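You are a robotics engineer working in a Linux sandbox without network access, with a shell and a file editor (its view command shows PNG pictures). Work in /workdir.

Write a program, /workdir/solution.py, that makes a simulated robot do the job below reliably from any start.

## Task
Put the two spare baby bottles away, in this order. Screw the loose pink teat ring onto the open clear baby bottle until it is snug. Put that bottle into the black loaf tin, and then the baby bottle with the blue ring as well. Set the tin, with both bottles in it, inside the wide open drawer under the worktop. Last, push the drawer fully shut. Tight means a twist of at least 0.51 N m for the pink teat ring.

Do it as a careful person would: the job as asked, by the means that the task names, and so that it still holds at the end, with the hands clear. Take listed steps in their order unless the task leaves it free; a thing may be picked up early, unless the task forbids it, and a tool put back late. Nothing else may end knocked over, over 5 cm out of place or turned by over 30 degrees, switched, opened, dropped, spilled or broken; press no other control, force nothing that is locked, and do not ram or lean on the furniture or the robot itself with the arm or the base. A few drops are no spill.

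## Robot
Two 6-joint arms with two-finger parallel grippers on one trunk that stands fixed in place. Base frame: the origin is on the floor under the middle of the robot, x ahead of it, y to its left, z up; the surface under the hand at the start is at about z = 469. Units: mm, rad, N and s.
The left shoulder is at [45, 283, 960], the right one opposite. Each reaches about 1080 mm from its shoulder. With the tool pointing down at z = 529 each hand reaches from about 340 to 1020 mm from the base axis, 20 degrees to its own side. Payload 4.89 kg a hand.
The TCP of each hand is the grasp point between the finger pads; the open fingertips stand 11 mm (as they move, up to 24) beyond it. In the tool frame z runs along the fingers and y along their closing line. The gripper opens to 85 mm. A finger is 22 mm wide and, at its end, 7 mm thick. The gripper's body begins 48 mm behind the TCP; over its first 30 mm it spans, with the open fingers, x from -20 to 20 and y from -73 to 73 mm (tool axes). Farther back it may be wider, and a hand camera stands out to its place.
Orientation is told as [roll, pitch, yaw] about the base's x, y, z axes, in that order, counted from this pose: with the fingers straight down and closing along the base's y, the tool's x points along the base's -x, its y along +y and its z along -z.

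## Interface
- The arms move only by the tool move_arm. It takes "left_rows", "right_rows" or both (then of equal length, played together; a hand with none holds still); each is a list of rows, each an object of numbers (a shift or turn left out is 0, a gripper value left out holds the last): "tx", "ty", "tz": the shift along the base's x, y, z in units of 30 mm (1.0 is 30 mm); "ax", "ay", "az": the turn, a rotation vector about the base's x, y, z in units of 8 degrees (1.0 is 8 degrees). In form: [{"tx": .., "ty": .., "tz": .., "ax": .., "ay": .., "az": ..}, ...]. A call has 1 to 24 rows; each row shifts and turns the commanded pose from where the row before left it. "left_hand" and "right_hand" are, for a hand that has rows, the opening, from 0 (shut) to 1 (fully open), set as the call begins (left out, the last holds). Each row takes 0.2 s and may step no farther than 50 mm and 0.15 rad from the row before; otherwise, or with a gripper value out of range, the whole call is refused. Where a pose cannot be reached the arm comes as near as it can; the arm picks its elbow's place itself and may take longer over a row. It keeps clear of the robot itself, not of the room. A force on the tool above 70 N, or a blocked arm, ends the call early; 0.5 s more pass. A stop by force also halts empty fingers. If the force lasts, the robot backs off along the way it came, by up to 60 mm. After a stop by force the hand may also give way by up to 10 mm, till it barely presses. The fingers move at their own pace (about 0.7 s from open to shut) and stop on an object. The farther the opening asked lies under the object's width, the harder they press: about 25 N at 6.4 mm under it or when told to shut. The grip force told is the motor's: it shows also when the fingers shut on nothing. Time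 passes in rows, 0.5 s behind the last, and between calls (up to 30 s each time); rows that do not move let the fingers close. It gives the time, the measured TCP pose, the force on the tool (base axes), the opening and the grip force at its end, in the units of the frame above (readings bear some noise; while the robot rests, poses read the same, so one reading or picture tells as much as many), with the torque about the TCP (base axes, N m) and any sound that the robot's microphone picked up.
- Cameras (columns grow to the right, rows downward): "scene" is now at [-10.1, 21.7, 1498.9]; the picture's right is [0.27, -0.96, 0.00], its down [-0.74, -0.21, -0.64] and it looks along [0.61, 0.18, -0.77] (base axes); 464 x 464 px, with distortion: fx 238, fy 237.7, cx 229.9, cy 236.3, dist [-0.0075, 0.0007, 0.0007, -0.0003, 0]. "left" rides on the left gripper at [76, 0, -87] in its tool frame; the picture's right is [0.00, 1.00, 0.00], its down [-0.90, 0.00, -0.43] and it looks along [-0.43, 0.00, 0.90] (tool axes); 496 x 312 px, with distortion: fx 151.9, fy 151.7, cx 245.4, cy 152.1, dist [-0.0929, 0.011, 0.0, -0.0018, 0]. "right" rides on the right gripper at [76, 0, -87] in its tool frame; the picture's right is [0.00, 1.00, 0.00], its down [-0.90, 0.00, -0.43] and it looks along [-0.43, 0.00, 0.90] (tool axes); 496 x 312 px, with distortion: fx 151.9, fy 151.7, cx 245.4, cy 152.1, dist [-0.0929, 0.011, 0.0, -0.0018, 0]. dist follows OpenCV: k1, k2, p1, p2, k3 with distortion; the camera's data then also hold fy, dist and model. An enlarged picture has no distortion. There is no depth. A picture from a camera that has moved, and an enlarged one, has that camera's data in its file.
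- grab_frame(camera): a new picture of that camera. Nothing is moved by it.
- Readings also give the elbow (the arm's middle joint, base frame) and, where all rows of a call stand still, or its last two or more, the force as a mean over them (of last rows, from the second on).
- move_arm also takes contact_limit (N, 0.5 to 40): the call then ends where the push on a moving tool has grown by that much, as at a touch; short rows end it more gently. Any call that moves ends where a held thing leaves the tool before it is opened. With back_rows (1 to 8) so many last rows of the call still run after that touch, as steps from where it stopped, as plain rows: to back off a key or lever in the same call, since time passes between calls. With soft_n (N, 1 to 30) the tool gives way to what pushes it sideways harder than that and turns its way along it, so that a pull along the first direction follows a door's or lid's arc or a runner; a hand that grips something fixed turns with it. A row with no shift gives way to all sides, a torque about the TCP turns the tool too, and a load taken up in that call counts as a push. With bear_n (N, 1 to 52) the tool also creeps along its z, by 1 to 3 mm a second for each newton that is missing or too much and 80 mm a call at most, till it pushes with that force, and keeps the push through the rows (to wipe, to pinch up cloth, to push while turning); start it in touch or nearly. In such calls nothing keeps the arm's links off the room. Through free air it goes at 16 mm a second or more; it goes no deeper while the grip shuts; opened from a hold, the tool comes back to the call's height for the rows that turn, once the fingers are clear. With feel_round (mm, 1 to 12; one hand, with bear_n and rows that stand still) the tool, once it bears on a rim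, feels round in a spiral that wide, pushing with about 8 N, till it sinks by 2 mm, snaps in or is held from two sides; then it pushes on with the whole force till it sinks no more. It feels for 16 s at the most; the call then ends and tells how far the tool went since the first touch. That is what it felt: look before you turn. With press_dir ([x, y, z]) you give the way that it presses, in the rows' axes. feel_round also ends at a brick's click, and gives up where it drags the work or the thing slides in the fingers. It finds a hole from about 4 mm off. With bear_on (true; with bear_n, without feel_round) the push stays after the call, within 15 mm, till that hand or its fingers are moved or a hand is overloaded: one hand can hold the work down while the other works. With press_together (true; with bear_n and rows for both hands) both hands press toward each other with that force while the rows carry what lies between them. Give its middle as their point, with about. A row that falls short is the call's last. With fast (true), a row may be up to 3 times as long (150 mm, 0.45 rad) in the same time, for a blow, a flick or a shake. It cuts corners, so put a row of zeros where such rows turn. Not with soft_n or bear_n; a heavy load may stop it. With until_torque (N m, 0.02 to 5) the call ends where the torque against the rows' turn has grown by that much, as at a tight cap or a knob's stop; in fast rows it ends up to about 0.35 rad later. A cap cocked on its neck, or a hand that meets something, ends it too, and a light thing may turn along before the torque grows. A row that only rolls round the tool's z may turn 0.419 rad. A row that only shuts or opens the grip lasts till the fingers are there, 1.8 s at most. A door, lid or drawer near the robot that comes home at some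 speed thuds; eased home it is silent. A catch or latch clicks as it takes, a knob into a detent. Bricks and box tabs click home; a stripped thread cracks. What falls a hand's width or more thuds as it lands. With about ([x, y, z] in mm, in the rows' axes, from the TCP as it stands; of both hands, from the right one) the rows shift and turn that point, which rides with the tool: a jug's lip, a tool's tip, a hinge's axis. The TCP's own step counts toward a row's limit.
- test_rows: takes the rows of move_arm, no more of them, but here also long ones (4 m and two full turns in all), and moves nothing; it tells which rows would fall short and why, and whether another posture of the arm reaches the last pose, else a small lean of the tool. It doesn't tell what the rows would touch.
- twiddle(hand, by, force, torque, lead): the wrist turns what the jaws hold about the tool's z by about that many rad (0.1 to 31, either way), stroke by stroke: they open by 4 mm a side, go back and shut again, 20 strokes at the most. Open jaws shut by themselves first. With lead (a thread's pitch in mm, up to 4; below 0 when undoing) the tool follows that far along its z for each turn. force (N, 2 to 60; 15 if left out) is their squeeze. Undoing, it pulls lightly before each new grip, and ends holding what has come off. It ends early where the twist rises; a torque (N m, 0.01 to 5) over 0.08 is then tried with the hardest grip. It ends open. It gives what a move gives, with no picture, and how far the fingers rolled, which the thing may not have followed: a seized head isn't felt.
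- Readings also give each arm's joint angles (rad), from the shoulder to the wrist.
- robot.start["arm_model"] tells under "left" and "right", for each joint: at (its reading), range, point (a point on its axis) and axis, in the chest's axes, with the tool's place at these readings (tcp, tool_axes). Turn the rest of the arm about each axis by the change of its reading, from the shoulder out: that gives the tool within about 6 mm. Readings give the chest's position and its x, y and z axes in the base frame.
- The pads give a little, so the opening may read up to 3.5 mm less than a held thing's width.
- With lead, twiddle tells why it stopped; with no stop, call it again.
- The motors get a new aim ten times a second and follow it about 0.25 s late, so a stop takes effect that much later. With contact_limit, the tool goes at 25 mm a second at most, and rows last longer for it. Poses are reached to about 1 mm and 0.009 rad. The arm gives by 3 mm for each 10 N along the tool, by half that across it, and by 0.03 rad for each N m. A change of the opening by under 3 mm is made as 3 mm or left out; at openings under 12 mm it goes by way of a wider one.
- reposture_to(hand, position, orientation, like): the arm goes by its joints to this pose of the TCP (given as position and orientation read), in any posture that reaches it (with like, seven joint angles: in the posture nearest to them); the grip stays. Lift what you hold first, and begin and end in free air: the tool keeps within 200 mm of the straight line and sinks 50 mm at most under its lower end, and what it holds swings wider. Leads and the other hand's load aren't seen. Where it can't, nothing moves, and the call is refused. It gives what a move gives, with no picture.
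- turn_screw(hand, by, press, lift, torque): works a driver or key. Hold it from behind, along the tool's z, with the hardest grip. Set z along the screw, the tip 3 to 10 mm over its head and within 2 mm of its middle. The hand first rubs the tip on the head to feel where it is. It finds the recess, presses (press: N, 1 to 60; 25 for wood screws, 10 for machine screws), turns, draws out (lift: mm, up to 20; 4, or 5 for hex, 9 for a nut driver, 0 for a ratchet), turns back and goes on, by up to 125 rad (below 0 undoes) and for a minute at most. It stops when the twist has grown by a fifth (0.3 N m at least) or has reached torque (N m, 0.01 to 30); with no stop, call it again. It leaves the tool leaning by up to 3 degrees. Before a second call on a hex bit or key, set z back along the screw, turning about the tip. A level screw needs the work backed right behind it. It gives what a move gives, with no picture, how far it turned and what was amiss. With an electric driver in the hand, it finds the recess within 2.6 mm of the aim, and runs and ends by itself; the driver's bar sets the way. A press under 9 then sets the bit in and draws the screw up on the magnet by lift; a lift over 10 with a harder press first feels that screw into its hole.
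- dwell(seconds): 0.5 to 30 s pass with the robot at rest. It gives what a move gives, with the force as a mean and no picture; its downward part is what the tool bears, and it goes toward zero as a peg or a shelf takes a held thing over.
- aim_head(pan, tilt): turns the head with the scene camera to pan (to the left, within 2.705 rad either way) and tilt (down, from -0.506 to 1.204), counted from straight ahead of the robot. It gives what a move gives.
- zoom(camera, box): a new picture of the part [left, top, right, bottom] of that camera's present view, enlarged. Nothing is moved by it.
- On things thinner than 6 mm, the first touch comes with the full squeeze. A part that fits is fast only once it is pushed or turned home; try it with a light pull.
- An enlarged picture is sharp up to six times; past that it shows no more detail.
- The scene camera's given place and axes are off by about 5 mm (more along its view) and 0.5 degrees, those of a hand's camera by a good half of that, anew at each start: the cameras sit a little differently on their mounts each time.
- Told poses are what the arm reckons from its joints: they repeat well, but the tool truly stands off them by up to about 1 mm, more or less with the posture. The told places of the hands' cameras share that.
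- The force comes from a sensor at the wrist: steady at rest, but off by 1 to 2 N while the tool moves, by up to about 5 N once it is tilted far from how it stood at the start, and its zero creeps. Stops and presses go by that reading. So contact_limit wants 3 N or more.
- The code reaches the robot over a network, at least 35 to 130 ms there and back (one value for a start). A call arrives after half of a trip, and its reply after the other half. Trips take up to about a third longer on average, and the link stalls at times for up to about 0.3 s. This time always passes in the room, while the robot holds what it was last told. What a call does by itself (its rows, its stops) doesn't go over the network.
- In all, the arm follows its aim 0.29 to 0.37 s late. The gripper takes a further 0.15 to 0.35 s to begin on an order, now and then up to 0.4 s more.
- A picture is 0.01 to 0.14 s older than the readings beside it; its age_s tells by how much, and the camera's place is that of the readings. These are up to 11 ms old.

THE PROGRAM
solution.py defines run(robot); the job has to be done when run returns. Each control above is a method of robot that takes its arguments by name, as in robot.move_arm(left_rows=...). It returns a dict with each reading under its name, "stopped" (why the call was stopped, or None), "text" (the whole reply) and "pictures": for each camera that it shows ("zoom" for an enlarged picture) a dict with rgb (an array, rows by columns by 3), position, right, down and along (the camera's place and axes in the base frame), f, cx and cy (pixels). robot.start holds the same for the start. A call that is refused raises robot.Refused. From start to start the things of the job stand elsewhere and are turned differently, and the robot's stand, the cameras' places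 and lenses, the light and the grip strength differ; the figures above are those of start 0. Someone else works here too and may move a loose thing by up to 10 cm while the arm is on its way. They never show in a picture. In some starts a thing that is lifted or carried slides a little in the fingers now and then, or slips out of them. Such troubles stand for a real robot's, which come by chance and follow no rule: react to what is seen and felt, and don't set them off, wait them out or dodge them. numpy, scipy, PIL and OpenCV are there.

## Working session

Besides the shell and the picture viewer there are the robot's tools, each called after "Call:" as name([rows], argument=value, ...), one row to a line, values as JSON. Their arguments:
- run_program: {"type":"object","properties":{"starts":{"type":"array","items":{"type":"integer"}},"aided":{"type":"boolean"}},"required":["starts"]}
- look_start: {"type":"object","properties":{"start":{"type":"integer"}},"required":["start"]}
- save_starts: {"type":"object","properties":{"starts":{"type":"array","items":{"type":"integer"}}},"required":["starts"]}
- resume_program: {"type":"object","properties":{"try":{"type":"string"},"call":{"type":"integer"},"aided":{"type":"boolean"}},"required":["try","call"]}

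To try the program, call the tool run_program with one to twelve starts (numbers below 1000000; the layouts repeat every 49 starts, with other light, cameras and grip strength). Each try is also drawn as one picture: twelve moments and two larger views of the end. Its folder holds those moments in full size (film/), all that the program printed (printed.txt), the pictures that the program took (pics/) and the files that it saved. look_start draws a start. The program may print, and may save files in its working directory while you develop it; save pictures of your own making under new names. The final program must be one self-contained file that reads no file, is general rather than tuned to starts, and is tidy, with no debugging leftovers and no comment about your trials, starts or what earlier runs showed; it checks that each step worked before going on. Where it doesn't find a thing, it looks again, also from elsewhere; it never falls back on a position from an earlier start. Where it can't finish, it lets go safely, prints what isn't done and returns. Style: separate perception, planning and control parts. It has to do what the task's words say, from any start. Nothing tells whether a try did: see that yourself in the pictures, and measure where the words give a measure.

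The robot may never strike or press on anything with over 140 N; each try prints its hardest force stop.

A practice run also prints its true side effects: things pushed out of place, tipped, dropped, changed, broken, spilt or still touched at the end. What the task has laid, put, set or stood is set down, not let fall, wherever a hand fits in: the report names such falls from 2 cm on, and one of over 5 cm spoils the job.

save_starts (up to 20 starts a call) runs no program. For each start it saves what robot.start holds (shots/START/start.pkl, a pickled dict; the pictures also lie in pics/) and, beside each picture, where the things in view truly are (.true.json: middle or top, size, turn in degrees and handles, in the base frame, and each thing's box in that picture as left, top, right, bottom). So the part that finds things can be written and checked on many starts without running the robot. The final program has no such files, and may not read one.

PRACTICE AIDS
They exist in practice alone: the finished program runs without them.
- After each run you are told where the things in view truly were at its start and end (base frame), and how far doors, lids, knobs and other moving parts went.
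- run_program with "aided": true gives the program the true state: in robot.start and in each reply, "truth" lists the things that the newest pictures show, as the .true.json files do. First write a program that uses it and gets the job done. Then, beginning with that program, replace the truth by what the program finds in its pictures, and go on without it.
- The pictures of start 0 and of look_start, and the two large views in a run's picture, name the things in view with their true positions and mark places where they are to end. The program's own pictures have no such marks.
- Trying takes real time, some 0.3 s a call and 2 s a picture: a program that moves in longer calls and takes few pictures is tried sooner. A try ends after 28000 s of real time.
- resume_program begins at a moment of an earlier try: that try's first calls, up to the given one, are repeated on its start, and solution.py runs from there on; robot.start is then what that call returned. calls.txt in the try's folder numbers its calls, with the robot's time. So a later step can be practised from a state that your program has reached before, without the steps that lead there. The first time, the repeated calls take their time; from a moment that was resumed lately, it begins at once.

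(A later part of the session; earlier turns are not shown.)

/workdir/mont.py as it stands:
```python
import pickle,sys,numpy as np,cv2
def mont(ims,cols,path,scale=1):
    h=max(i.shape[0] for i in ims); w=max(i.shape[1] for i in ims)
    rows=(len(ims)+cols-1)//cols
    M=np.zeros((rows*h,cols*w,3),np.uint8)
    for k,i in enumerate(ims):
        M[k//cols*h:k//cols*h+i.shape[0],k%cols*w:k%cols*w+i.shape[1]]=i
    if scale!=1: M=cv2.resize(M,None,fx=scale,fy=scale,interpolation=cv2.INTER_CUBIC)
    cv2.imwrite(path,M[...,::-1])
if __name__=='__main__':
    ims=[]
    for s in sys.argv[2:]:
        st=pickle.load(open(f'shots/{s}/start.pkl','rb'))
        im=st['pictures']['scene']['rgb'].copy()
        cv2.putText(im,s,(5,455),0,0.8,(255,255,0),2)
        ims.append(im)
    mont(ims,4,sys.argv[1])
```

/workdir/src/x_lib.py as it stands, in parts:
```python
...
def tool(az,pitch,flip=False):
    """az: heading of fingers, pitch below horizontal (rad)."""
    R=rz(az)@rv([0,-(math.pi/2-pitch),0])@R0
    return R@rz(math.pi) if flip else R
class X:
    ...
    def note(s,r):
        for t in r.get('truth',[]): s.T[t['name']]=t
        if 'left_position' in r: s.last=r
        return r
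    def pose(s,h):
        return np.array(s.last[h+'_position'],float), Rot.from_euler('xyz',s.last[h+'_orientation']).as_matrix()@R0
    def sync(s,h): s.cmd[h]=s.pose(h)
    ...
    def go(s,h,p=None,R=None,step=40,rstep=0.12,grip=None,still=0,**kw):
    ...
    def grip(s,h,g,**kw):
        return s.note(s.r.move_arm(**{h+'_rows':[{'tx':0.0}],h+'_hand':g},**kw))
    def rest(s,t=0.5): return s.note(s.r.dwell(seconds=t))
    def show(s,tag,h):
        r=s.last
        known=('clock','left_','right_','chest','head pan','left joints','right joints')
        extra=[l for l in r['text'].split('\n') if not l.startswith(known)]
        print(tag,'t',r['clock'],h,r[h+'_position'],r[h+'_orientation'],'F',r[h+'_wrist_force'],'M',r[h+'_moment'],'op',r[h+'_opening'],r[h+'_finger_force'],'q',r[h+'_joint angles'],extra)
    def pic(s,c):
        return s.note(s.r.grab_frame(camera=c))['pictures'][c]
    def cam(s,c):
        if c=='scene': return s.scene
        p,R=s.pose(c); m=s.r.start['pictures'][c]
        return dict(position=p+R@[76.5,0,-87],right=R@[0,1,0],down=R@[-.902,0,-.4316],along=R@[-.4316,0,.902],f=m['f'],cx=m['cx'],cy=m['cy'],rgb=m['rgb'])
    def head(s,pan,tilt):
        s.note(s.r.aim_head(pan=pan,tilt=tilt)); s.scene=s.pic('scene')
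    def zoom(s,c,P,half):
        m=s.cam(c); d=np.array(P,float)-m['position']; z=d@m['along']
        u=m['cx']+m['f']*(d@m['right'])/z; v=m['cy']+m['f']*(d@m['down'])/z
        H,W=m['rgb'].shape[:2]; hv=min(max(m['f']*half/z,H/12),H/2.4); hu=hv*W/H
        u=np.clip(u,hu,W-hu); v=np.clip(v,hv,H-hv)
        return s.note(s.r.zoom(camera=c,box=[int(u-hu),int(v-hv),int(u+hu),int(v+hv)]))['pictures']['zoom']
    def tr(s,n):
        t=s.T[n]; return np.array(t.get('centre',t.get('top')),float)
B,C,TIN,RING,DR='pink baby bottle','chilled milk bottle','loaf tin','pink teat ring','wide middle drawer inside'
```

View /workdir/view/a.png

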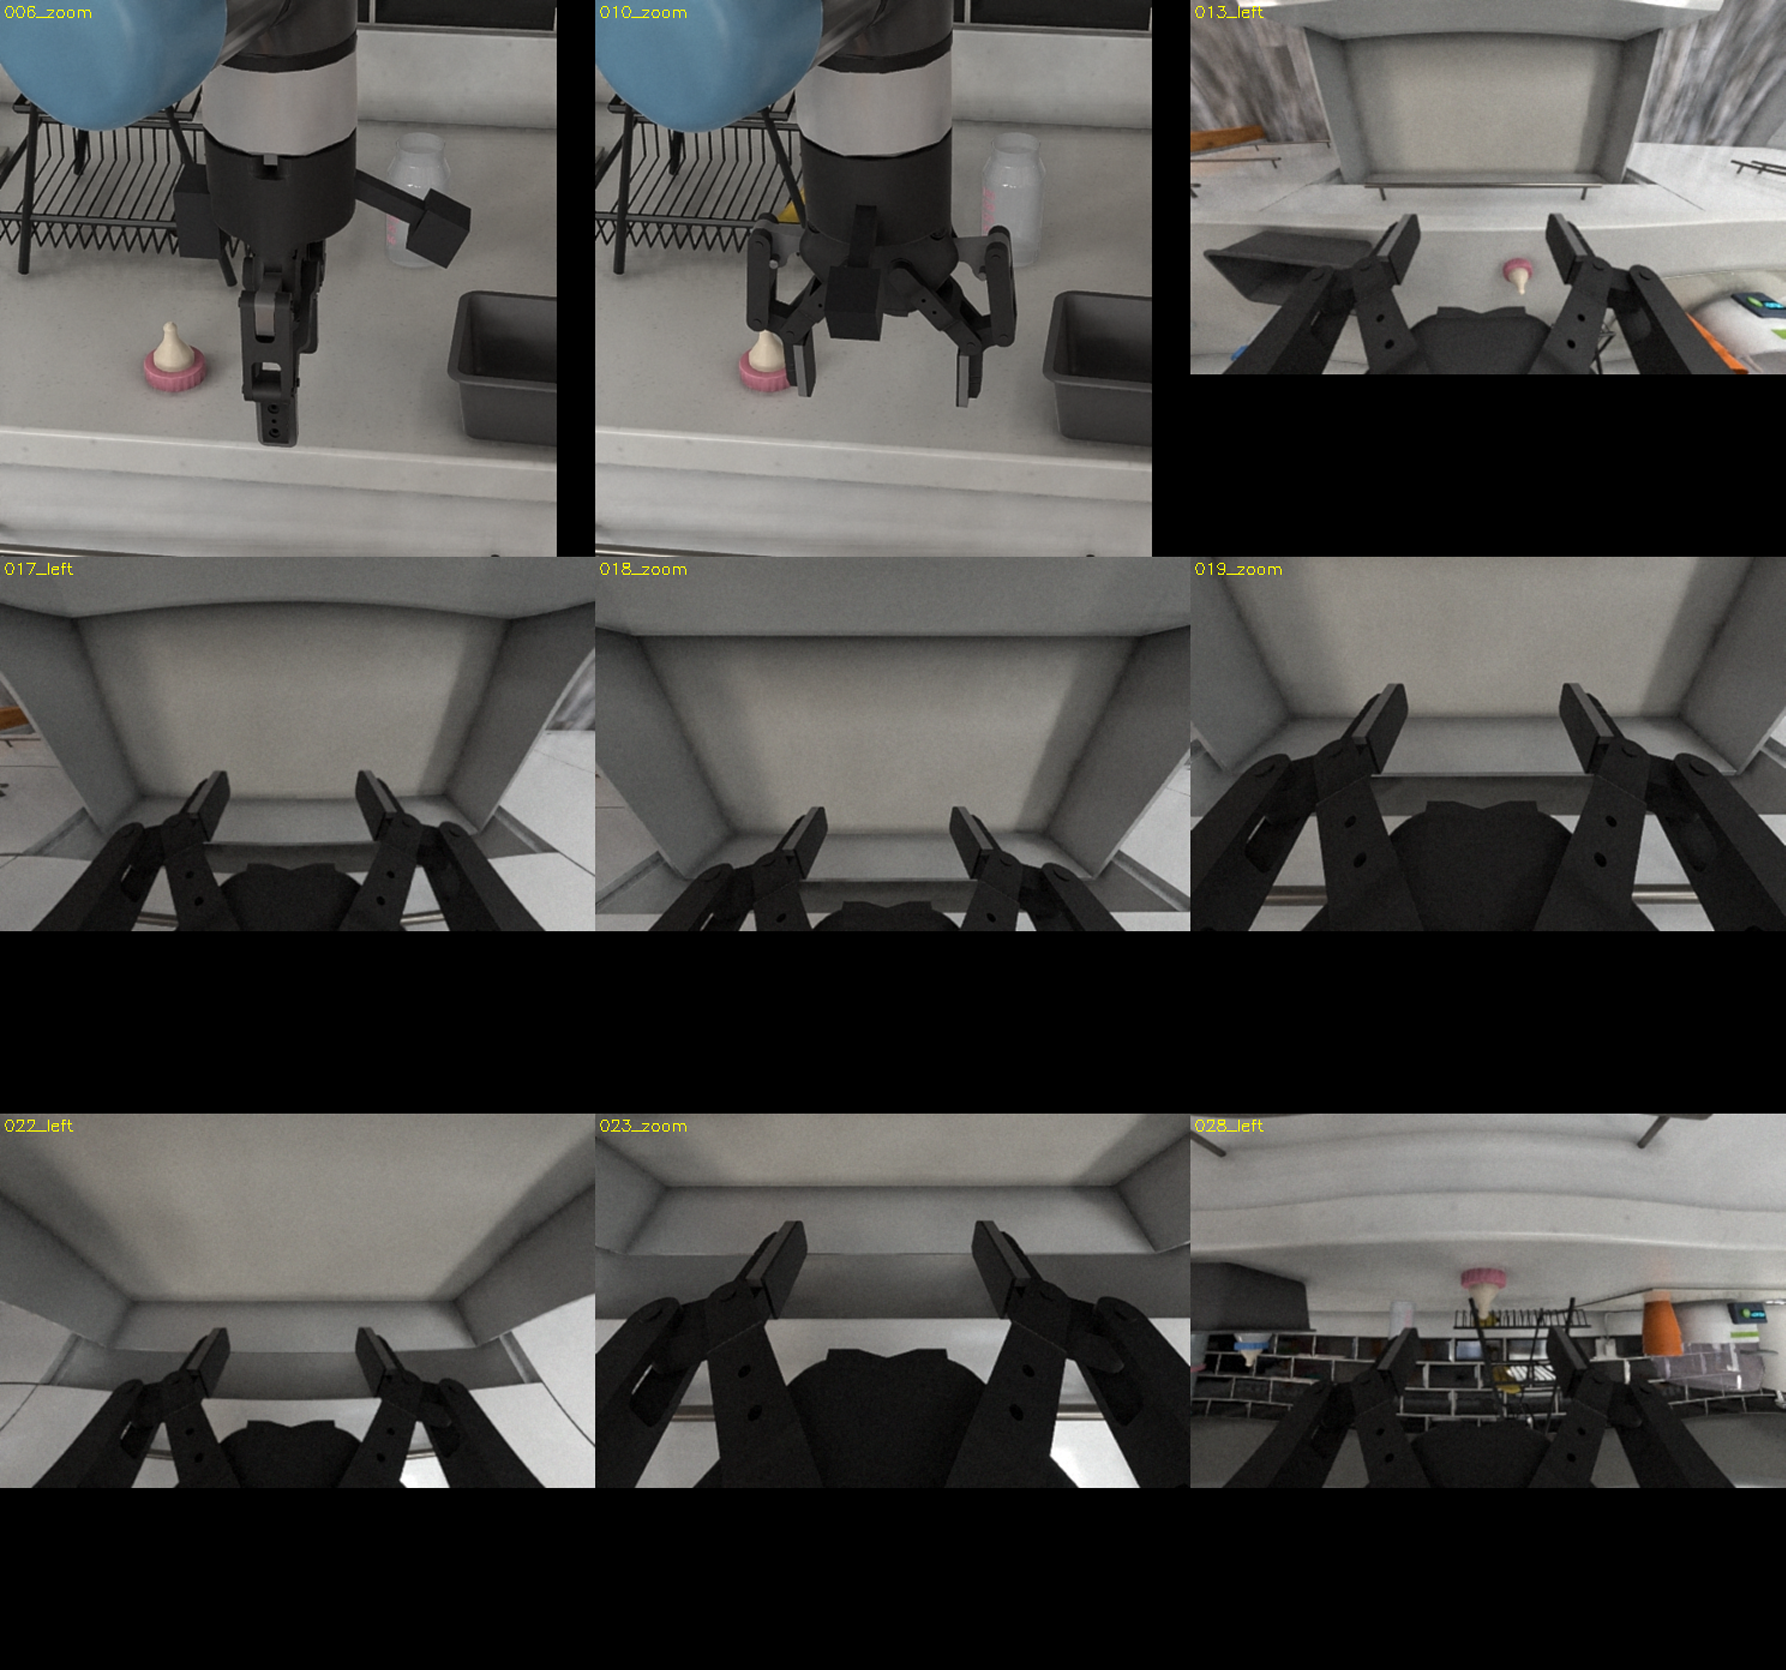

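View /workdir/view/b.png

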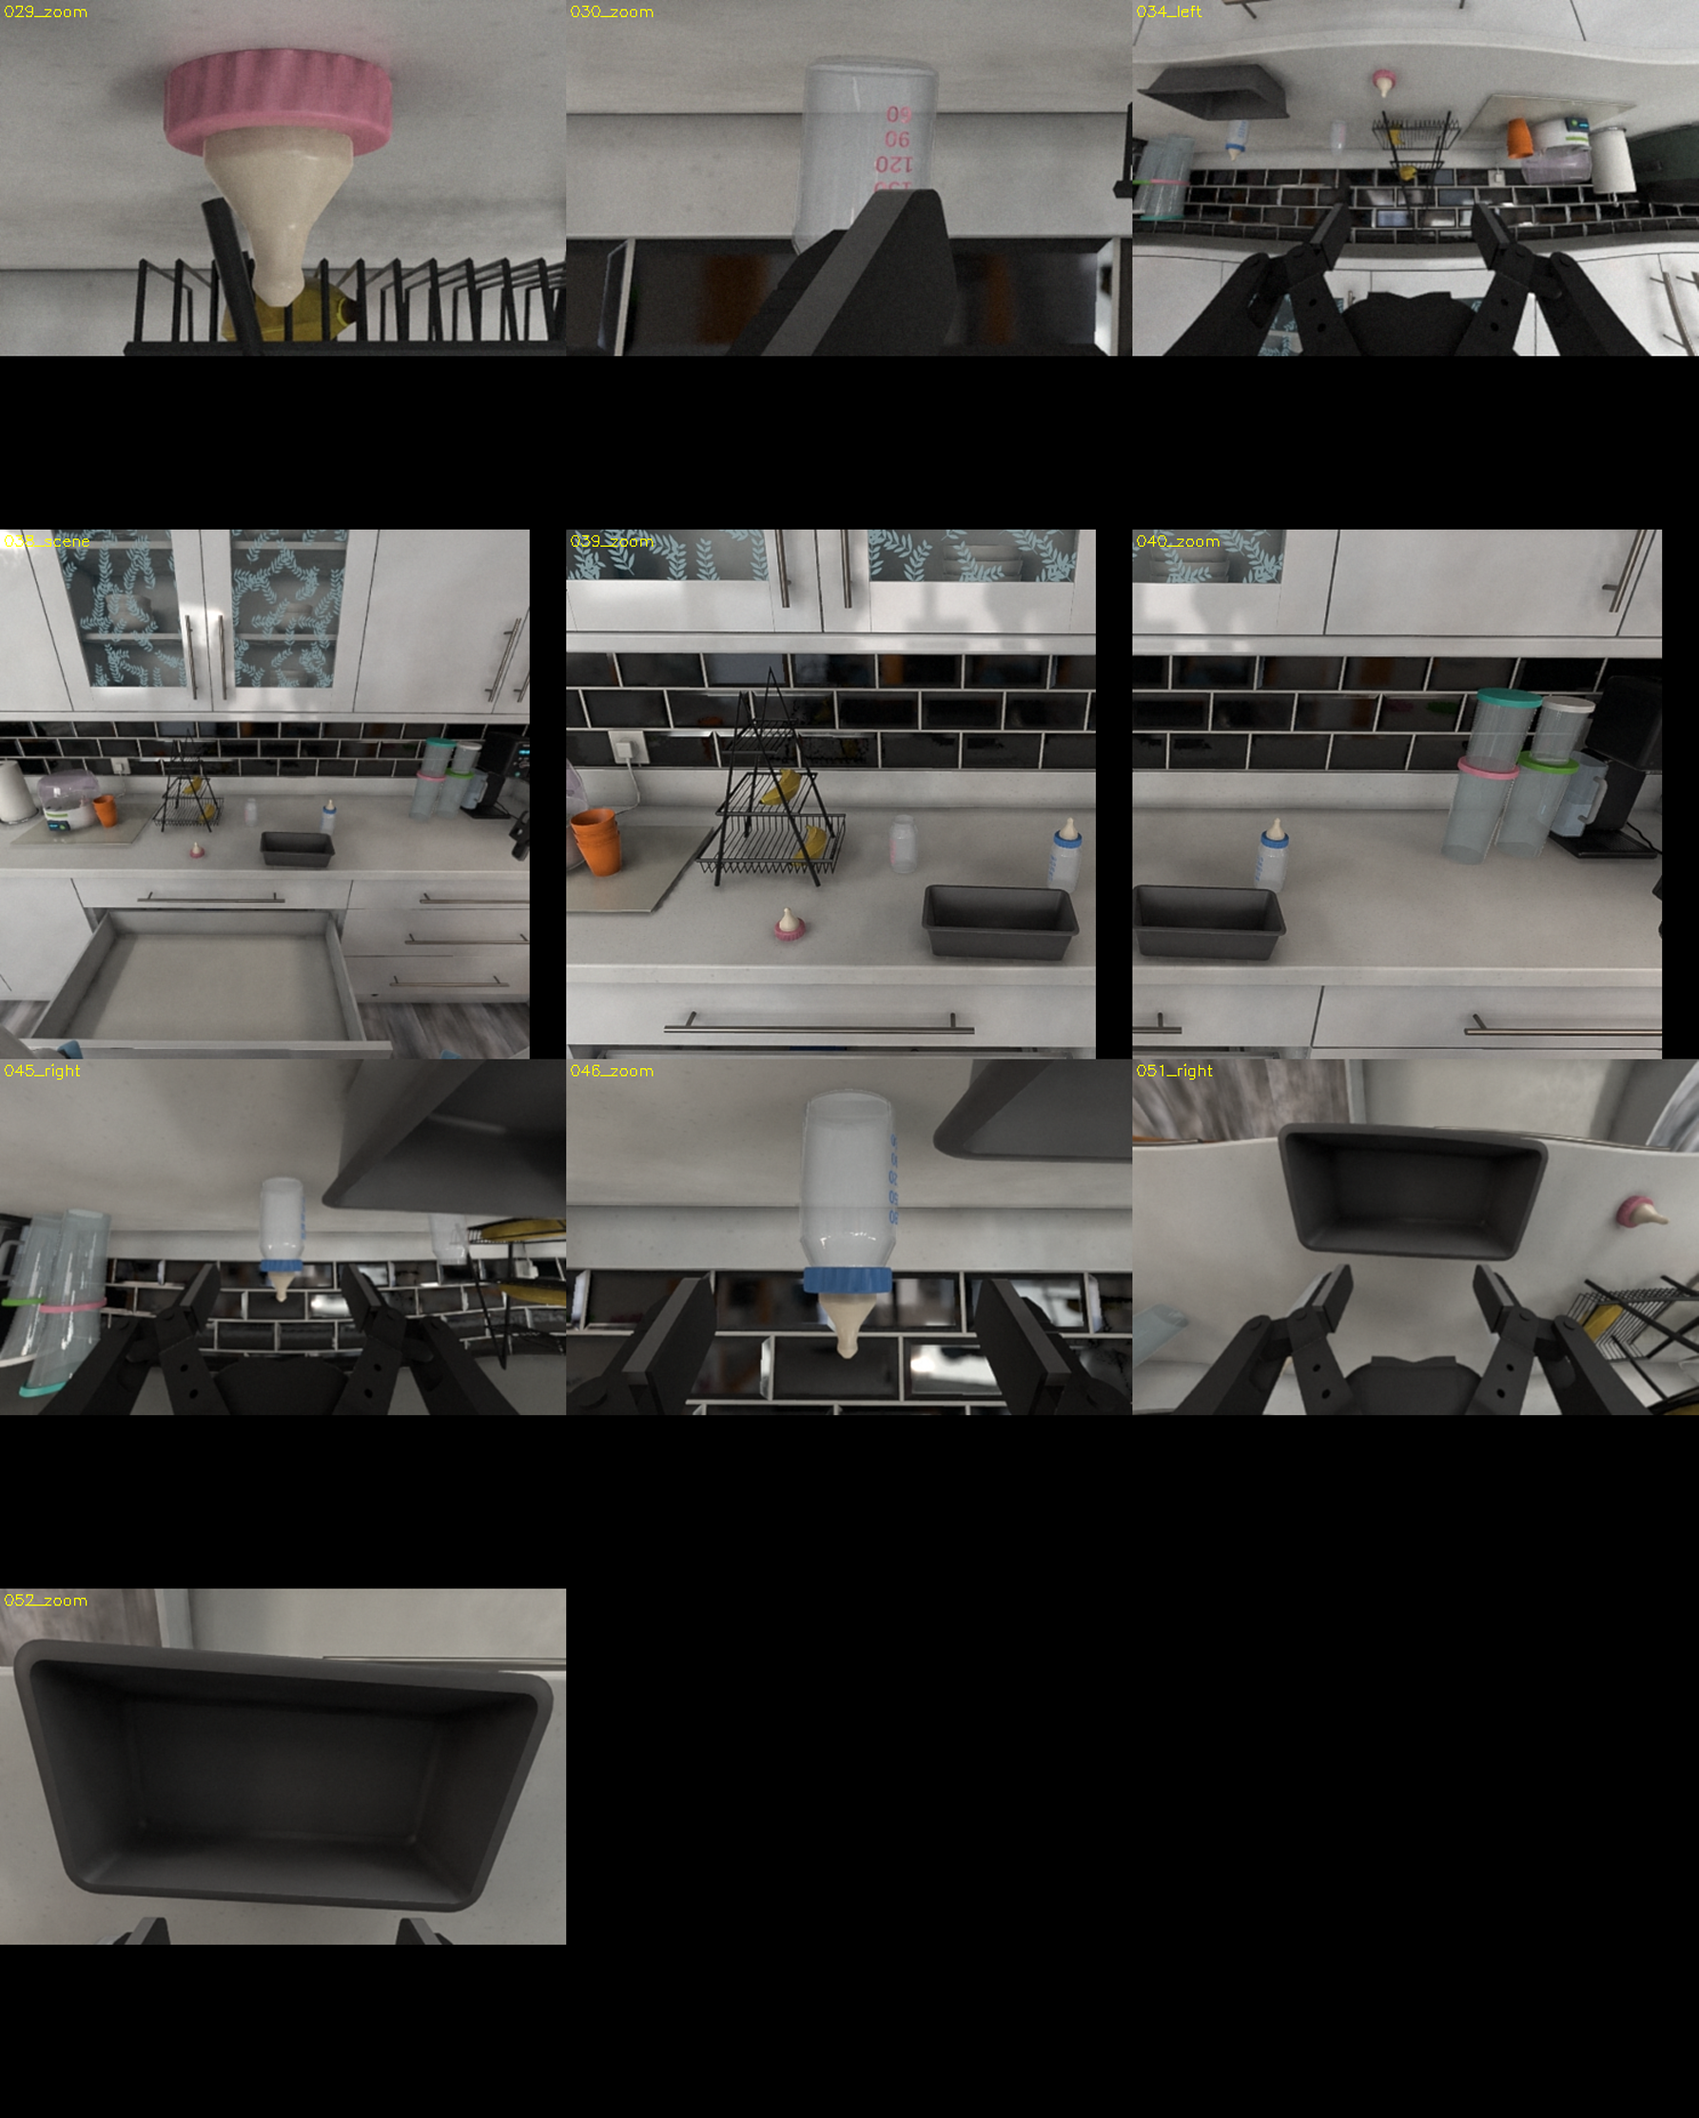

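```bash
cd /workdir; cat > cam.py <<'E'
import json,numpy as np,cv2
def load(path):
    m=json.load(open(path[:-4]+'.json'))
    for k in ('position','right','down','along'): m[k]=np.array(m[k],float)
    m['rgb']=cv2.imread(path)[...,::-1].copy()
    return m
def proj(m,P):
    d=np.asarray(P,float)-m['position']; z=d@m['along']; z=np.where(z>1,z,np.nan)
    x=d@m['right']/z; y=d@m['down']/z
    if m.get('dist') is not None:
        k1,k2,p1,p2,k3=m['dist']; r2=x*x+y*y; a=1+k1*r2+k2*r2*r2
        x,y=x*a+2*p1*x*y+p2*(r2+2*x*x),y*a+p1*(r2+2*y*y)+2*p2*x*y
    return np.stack([m['cx']+m['f']*x,m['cy']+m.get('fy',m['f'])*y],-1)
def samp(m,P,img=None):
    uv=np.nan_to_num(proj(m,P),nan=-9).astype(np.float32)
    return cv2.remap(m['rgb'] if img is None else img,uv[...,0],uv[...,1],cv2.INTER_LINEAR)
def ray(m,u,v):
    if m.get('dist') is not None:
        K=np.array([[m['f'],0,m['cx']],[0,m.get('fy',m['f']),m['cy']],[0,0,1]])
        x,y=cv2.undistortPoints(np.array([[[u,v]]],float),K,np.array(m['dist'],float))[0,0]
    else: x,y=(u-m['cx'])/m['f'],(v-m['cy'])/m['f']
    return m['along']+x*m['right']+y*m['down']
def grid(im,x0,y0,sx,sy,step,col=(255,255,0)):
    H,W=im.shape[:2]
    for k in range(-100,100):
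        c=int(round((k*step-x0)/sx)); r=int(round((k*step-y0)/sy))
        if 0<=c<W: im[::4,c]=col; cv2.putText(im,str(k*step),(c+2,12),0,0.4,col,1)
        if 0<=r<H: im[r,::4]=col; cv2.putText(im,str(k*step),(2,r-2),0,0.4,col,1)
    return im
E
cat > sec.py <<'E'
from cam import *
import pickle
U,Z=np.meshgrid(np.arange(-350,800,1.),np.arange(1450,400,-1.))
acc=np.zeros(U.shape+(3,))
def edges(m,D,yaw,vs):
    eu=np.array([np.cos(yaw),np.sin(yaw),0]); ev=np.array([-eu[1],eu[0],0])
    g=cv2.cvtColor(m['rgb'],cv2.COLOR_RGB2GRAY).astype(np.float32)
    g=np.log(g+10); g=cv2.GaussianBlur(g,(0,0),0.6)
    e=np.hypot(cv2.Sobel(g,-1,1,0),cv2.Sobel(g,-1,0,1))
    return np.median([samp(m,np.array([D[0],D[1],0])+U[...,None]*eu+v*ev+Z[...,None]*[0,0,1],e) for v in vs],0)
r='runs/007_start0/pics/'
for c,fs in enumerate([['runs/005_start0/pics/008_zoom.png',r+'039_zoom.png'],[r+'013_left.png','shots/0/pics/000_left.png',r+'034_left.png'],[r+'018_zoom.png',r+'023_zoom.png',r+'028_left.png']]):
    for f in fs:
        acc[...,c]=np.maximum(acc[...,c],edges(load(f),(590,180),0,np.arange(-150,151,50)))
im=np.clip(np.sqrt(acc)*200,0,255).astype(np.uint8)
cv2.imwrite('view/a.png',grid(im,-350,1450,1,-1,100)[...,::-1])
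E
python3 sec.py
```

```text
(no output)
```

View /workdir/view/a.png

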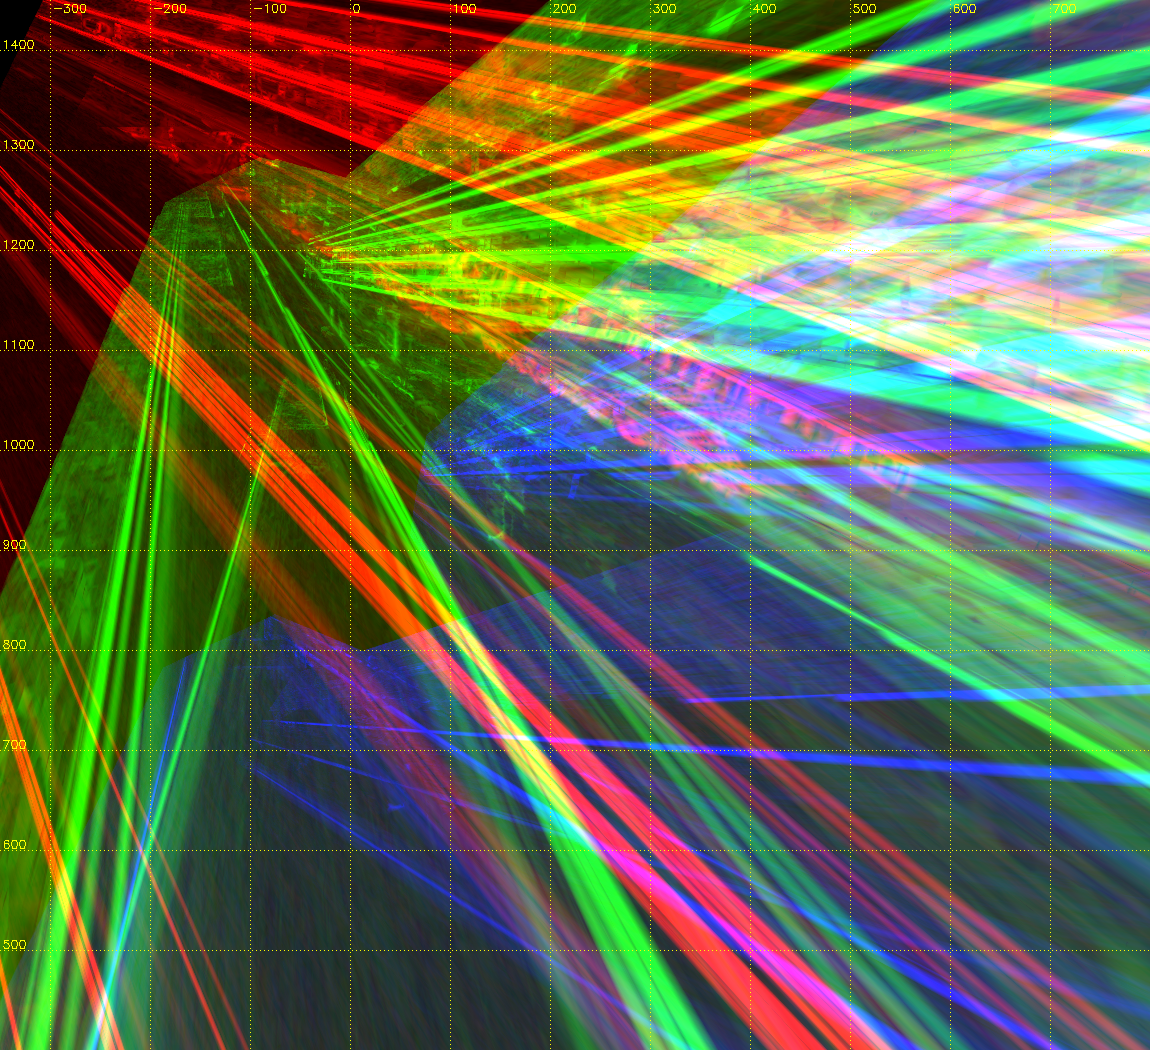

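```bash
cd /workdir; cat > sec2.py <<'E'
from cam import *
r='runs/007_start0/pics/'
def plane(f,kind,val,a,b,s):
    m=load(f)
    A,Bq=np.meshgrid(np.arange(a[0],a[1],s*np.sign(a[1]-a[0])),np.arange(b[0],b[1],s*np.sign(b[1]-b[0])))
    if kind=='z': P=np.stack([590+Bq,180+A,np.full(A.shape,val)],-1)
    else: P=np.stack([np.full(A.shape,590+val),180+A,Bq],-1)
    im=samp(m,P)
    return grid(im,a[0],b[0],s*np.sign(a[1]-a[0]),s*np.sign(b[1]-b[0]),100)
from mont import mont
ims=[plane(r+'039_zoom.png','z',910,(600,-600),(800,100),1.5),plane(r+'040_zoom.png','z',910,(-300,-1500),(800,100),1.5),
plane('runs/005_start0/pics/008_zoom.png','z',700,(600,-600),(300,-400),1.5),plane('shots/0/pics/000_left.png','z',700,(600,-600),(300,-400),1.5)]
mont(ims,2,'view/a.png')
# line triangulation from 1D profiles
def prof(f,v=0):
    m=load(f); c=m['position']; g=cv2.cvtColor(m['rgb'],cv2.COLOR_RGB2GRAY).astype(np.float32)
    ang=np.radians(np.arange(-130,40,0.05))
    out=[]
    for dv in (-60,-30,0,30,60):
        P=c+np.stack([np.cos(ang),np.full(ang.shape,(180+v+dv-c[1])/600),np.sin(ang)],-1)*600
        out.append(samp(m,P[None],g)[0])
    p=np.median(out,0); from scipy.ndimage import gaussian_filter1d as gf
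    d=gf(p,max(1,0.7/m['f']/np.radians(0.05)),order=1)/m['f']/np.radians(0.05)
    i=[k for k in range(1,len(d)-1) if abs(d[k])>abs(d[k-1]) and abs(d[k])>=abs(d[k+1]) and abs(d[k])>3.5]
    print(f,np.round(c-[590,180,0]),[(round(float(np.degrees(ang[k])),2),int(d[k])) for k in i])
for f in ['runs/005_start0/pics/008_zoom.png',r+'039_zoom.png',r+'013_left.png','shots/0/pics/000_left.png',r+'034_left.png',r+'018_zoom.png',r+'023_zoom.png']: prof(f)
E
python3 sec2.py
```

```text
runs/005_start0/pics/008_zoom.png [-588. -180. 1514.] [(-81.2, 13), (-76.95, 37), (-72.8, -11), (-72.6, 38), (-72.4, -47), (-72.05, 46), (-71.1, -3), (-70.85, -6), (-67.45, 23), (-66.4, -11), (-52.45, -3), (-51.9, -5), (-51.45, -5), (-50.75, 5), (-47.4, -13), (-47.05, -29), (-46.45, 56), (-45.3, -37), (-45.1, 17), (-44.95, -33), (-44.65, 34), (-43.45, 4), (-41.3, -3), (-40.7, 9), (-39.3, 8), (-38.95, -15), (-36.8, -69)]
runs/007_start0/pics/039_zoom.png [-581. -180. 1537.] [(-48.8, 76), (-48.45, -22), (-48.05, -29), (-47.6, 62), (-46.55, -43), (-46.35, 31), (-46.2, -45), (-45.95, 39), (-44.7, 5), (-42.0, 10), (-40.7, 9), (-40.4, -18), (-32.3, -4), (-31.2, -11), (-30.85, 16), (-30.35, -20), (-30.05, -10), (-29.85, 9), (-29.45, 9), (-27.75, 5), (-26.65, 6), (-25.75, -21), (-25.3, 18), (-25.05, -8), (-24.9, -11), (-24.65, 11), (-24.25, 6), (-23.8, -15), (-23.55, 24), (-23.0, -22), (-22.3, 20), (-21.95, -10), (-21.8, 22), (-21.6, -26), (-21.25, 16), (-21.05, -26), (-20.8, -32), (-20.35, -4), (-19.7, 4), (-17.7, 67), (-17.45, -48), (-17.2, 32), (-16.95, -63), (-16.55, 5), (-13.8, 24), (-13.55, -8), (-13.25, 34), (-12.95, -58), (-12.55, 22), (-9.7, 38), (-8.35, 3), (-8.0, -30), (-7.75, 46), (-3.2, -28), (-2.85, 24), (-2.45, -10), (-2.25, 3), (-2.15, -5), (-2.0, 14), (-1.7, -14), (-1.4, 20), (-1.15, -12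), (-0.95, 8), (0.15, -9), (0.4, 15), (0.65, -5), (1.0, -82)]
runs/007_start0/pics/013_left.png [-4.700e+01 -1.000e+00  1.137e+03] [(-112.6, 67), (-106.2, -22), (-105.2, 6), (-104.35, 7), (-102.95, 5), (-68.75, -8), (-67.05, 4), (-64.55, -20), (-62.8, 31), (-58.05, 3), (-56.65, 4), (-53.95, 5), (-50.75, 6), (-49.6, -15), (-28.4, -38), (-26.5, -4), (-14.75, -28)]
shots/0/pics/000_left.png [-159.   56. 1312.] [(-112.55, 32), (-110.4, -8), (-109.7, 7), (-107.6, -4), (-105.6, -3), (-104.25, -5), (-103.5, 8), (-100.7, -4), (-99.4, 41), (-97.8, -20), (-95.5, -21), (-93.65, 7), (-66.55, -5), (-65.7, -3), (-61.9, -22), (-60.9, 36), (-57.45, 4), (-52.75, -14), (-32.8, -4), (-28.9, -28), (-14.75, -25)]
runs/007_start0/pics/034_left.png [-106.  119. 1186.] [(-57.55, 82), (-51.45, 8), (-48.8, 3), (-47.65, -13), (-41.95, -4), (-40.2, -3), (-39.35, 7), (-30.05, -3), (-28.35, -3), (-25.55, -13), (-23.65, 25), (-18.15, -5), (-16.85, 7), (-15.25, 3), (-11.1, -39), (-6.9, 4), (-5.4, 29), (-4.5, -17), (-3.75, 13), (-1.5, 7), (-0.1, 7), (0.9, -31), (1.6, 9), (2.2, -23), (3.0, 14), (3.8, -4), (7.3, -7), (8.1, 30), (8.8, -30), (10.35, -7), (13.0, 23), (17.4, 37), (20.25, -30), (21.0, 33), (24.7, -3), (26.65, -52)]
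runs/007_start0/pics/018_zoom.png [-147.   -0.  867.] [(-115.95, 56), (-103.3, -22), (-102.1, 7), (-101.0, 4), (-48.95, -4), (-47.8, -8), (-46.45, -6), (-44.35, 6), (-43.35, 4), (-33.4, -26), (-30.95, 5), (-28.3, -16), (-22.85, -13)]
runs/007_start0/pics/023_zoom.png [-180.   -0.  736.] [(-50.0, 71), (-35.15, -3), (-34.3, -3), (-32.85, -14), (-31.85, 3), (-30.95, 4), (-29.5, 4), (-17.1, -12), (-3.8, 36), (1.85, -56), (18.25, -7)]
```

View /workdir/view/a.png

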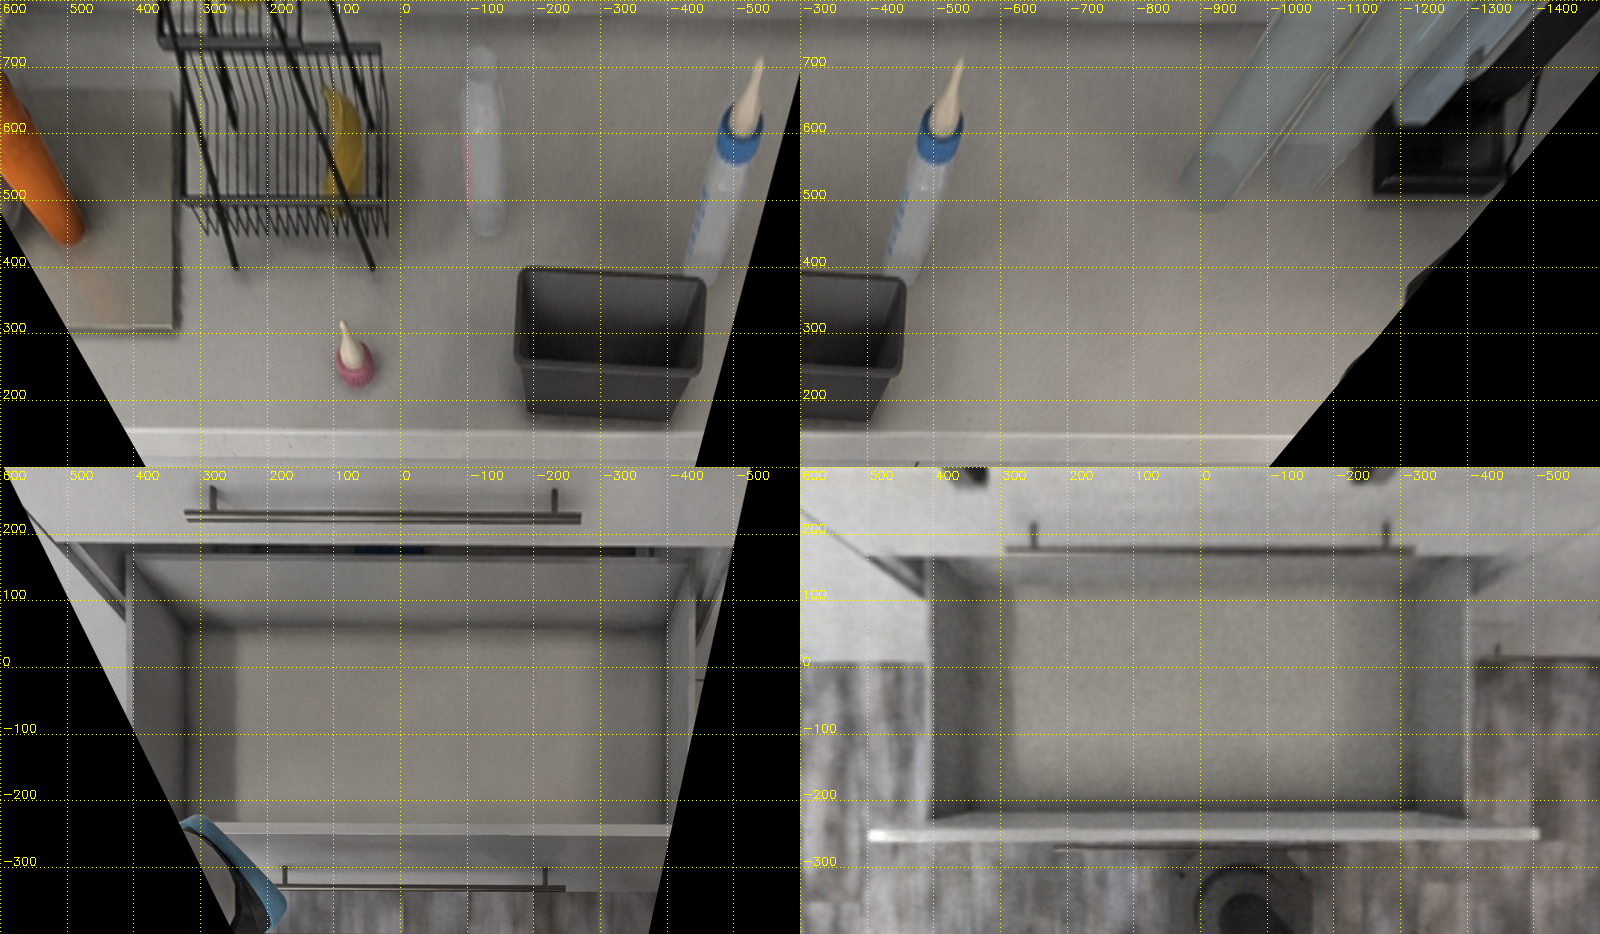

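```bash
cd /workdir
cat > prof.py <<'E'
from cam import *
from mont import mont
r='runs/007_start0/pics/'
def side(f,c,half,top,s,step=10):
    m=load(f); d=np.array([c[0],c[1],0])-m['position']; d[2]=0; d/=np.linalg.norm(d); e=np.array([d[1],-d[0],0])
    A,Z=np.meshgrid(np.arange(-half,half,s),np.arange(top,-10,-s))
    im=samp(m,np.array([c[0],c[1],910])+A[...,None]*e+Z[...,None]*[0,0,1])
    print(m['position'],np.linalg.norm(m['position'][:2]-c))
    return grid(im,-half,top,s,-s,step,(0,255,0))
ims=[side(r+'046_zoom.png',(969,-267),45,165,0.25),side(r+'029_zoom.png',(820,240),36,60,0.15)]
m=load(r+'052_zoom.png')
def top(z):
    a=np.radians(87); e=np.array([np.cos(a),np.sin(a),0]); n=np.array([-e[1],e[0],0])
    A,Bq=np.meshgrid(np.arange(-135,135,0.4),np.arange(-70,70,0.4))
    return grid((255*(samp(m,np.array([797,-118,z])+A[...,None]*e+Bq[...,None]*n)/255)**0.6).astype(np.uint8),-135,-70,.4,.4,20,(0,255,0))
t=np.vstack([top(980),top(913)])
H=700
out=np.hstack([np.pad(i,((0,H-i.shape[0]),(0,0),(0,0))) for i in ims+[t]])
cv2.imwrite('view/a.png',out[...,::-1])
E
python3 prof.py
```

```text
[ 745.1 -268.7 1016.8] 223.90645368099595
[613.9 239.3 971.1] 206.1011887399003
```

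View /workdir/view/a.png

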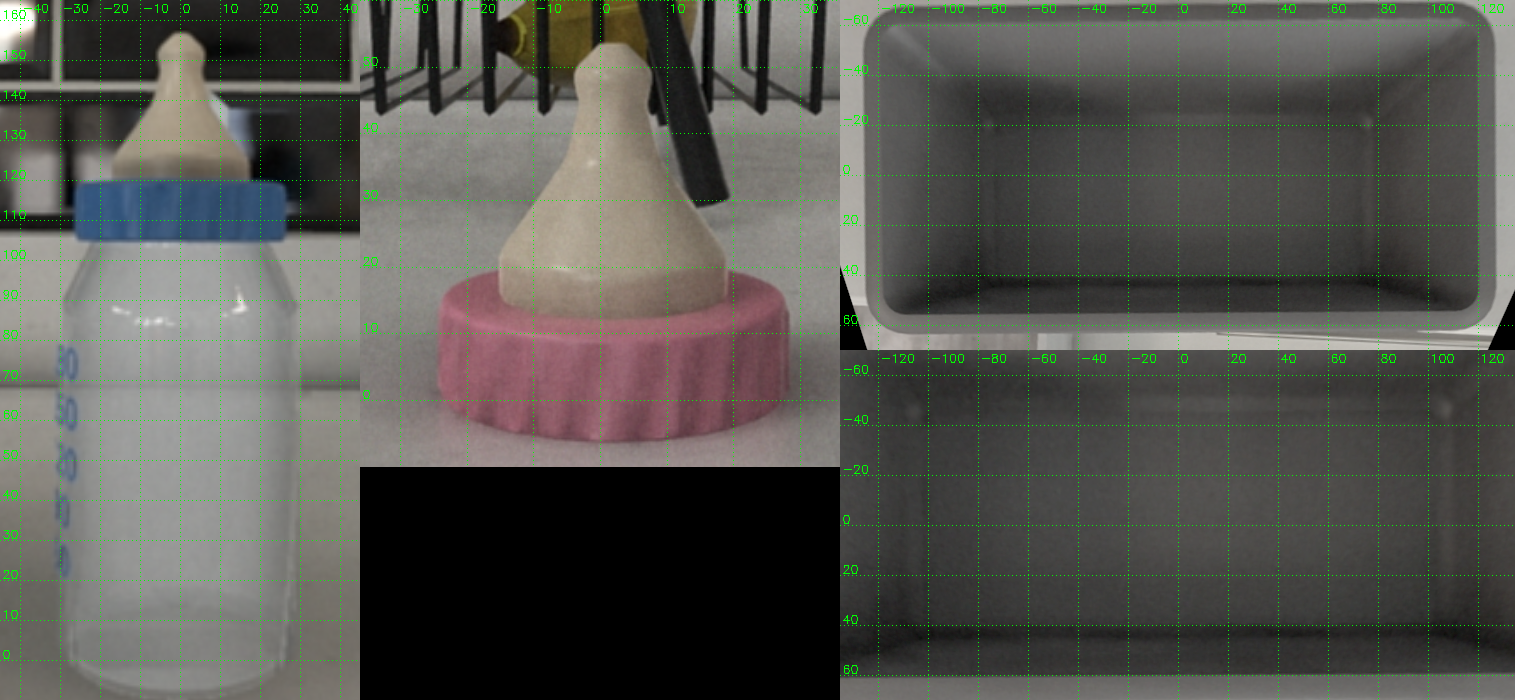

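```bash
cd /workdir
cat > src/e2.py <<'E'
def run(robot):
    x=X(robot); D=math.radians
    x.head(0.2,0.6)
    ring=x.tr(RING); b=x.tr(B)
    # fingertip length
    x.go('left',[800,400,1050],tool(0,D(90)))
    for g in (1.0,0.8,0.61,0.3,0.0):
        x.go('left',[800,400,945],grip=g,still=4); x.show('pre','left')
        x.go('left',[800,400,912],step=1.5,contact_limit=4); x.show('touch','left'); x.rest(); x.show('touch rest','left'); x.sync('left')
    x.go('left',[800,400,1000],grip=0.85)
    x.go('left',[ring[0],ring[1],1000]); x.rest(); x.zoom('left',ring,50)
    x.go('left',[ring[0],ring[1],933],step=20); x.rest(); x.show('at ring','left')
    x.grip('left',0.0); x.show('ring gripped','left'); x.rest(); x.show('ring gripped','left')
    x.go('left',[ring[0],ring[1],1075],step=25); x.rest(); x.show('ring up','left'); x.zoom('left',x.pose('left')[0],50); print(x.T[RING])
    az=D(35); R=tool(az,D(30)); g=np.array([b[0],b[1],968.])-4*R[:,2]
    x.go('right',g-120*R[:,2]+[0,0,80],R)
    x.go('right',g-90*R[:,2]); x.rest(); x.zoom('right',b,90)
    x.go('right',g,step=15); x.rest(); x.show('at bottle','right')
    x.grip('right',0.0); x.rest(); x.show('held','right'); x.pic('right'); print(x.T[B])
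    b=x.tr(B)
    x.go('left',[b[0],b[1],1060],step=20); x.rest(); x.show('over','left'); x.zoom('right',b+[0,0,60],50); x.zoom('left',b+[0,0,60],50); x.zoom('scene',b+[0,0,60],50); print(x.T[RING],x.T[B])
    x.go('left',[b[0],b[1],1025],step=1.5,contact_limit=4); x.show('seat','left'); x.rest(); x.show('seat','left'); x.show('seat','right'); x.sync('left')
    x.zoom('right',b+[0,0,60],50); print(x.T[RING],x.T[B])
    for k in range(3):
        r=x.note(robot.twiddle(hand='left',by=20,force=30,torque=0.65,lead=3)); x.show('tw','left'); x.show('tw','right')
        x.zoom('right',b+[0,0,60],50); print(x.T[RING],x.T[B])
        break
E
cat src/x_lib.py src/e2.py > solution.py
```

```text
(no output)
```

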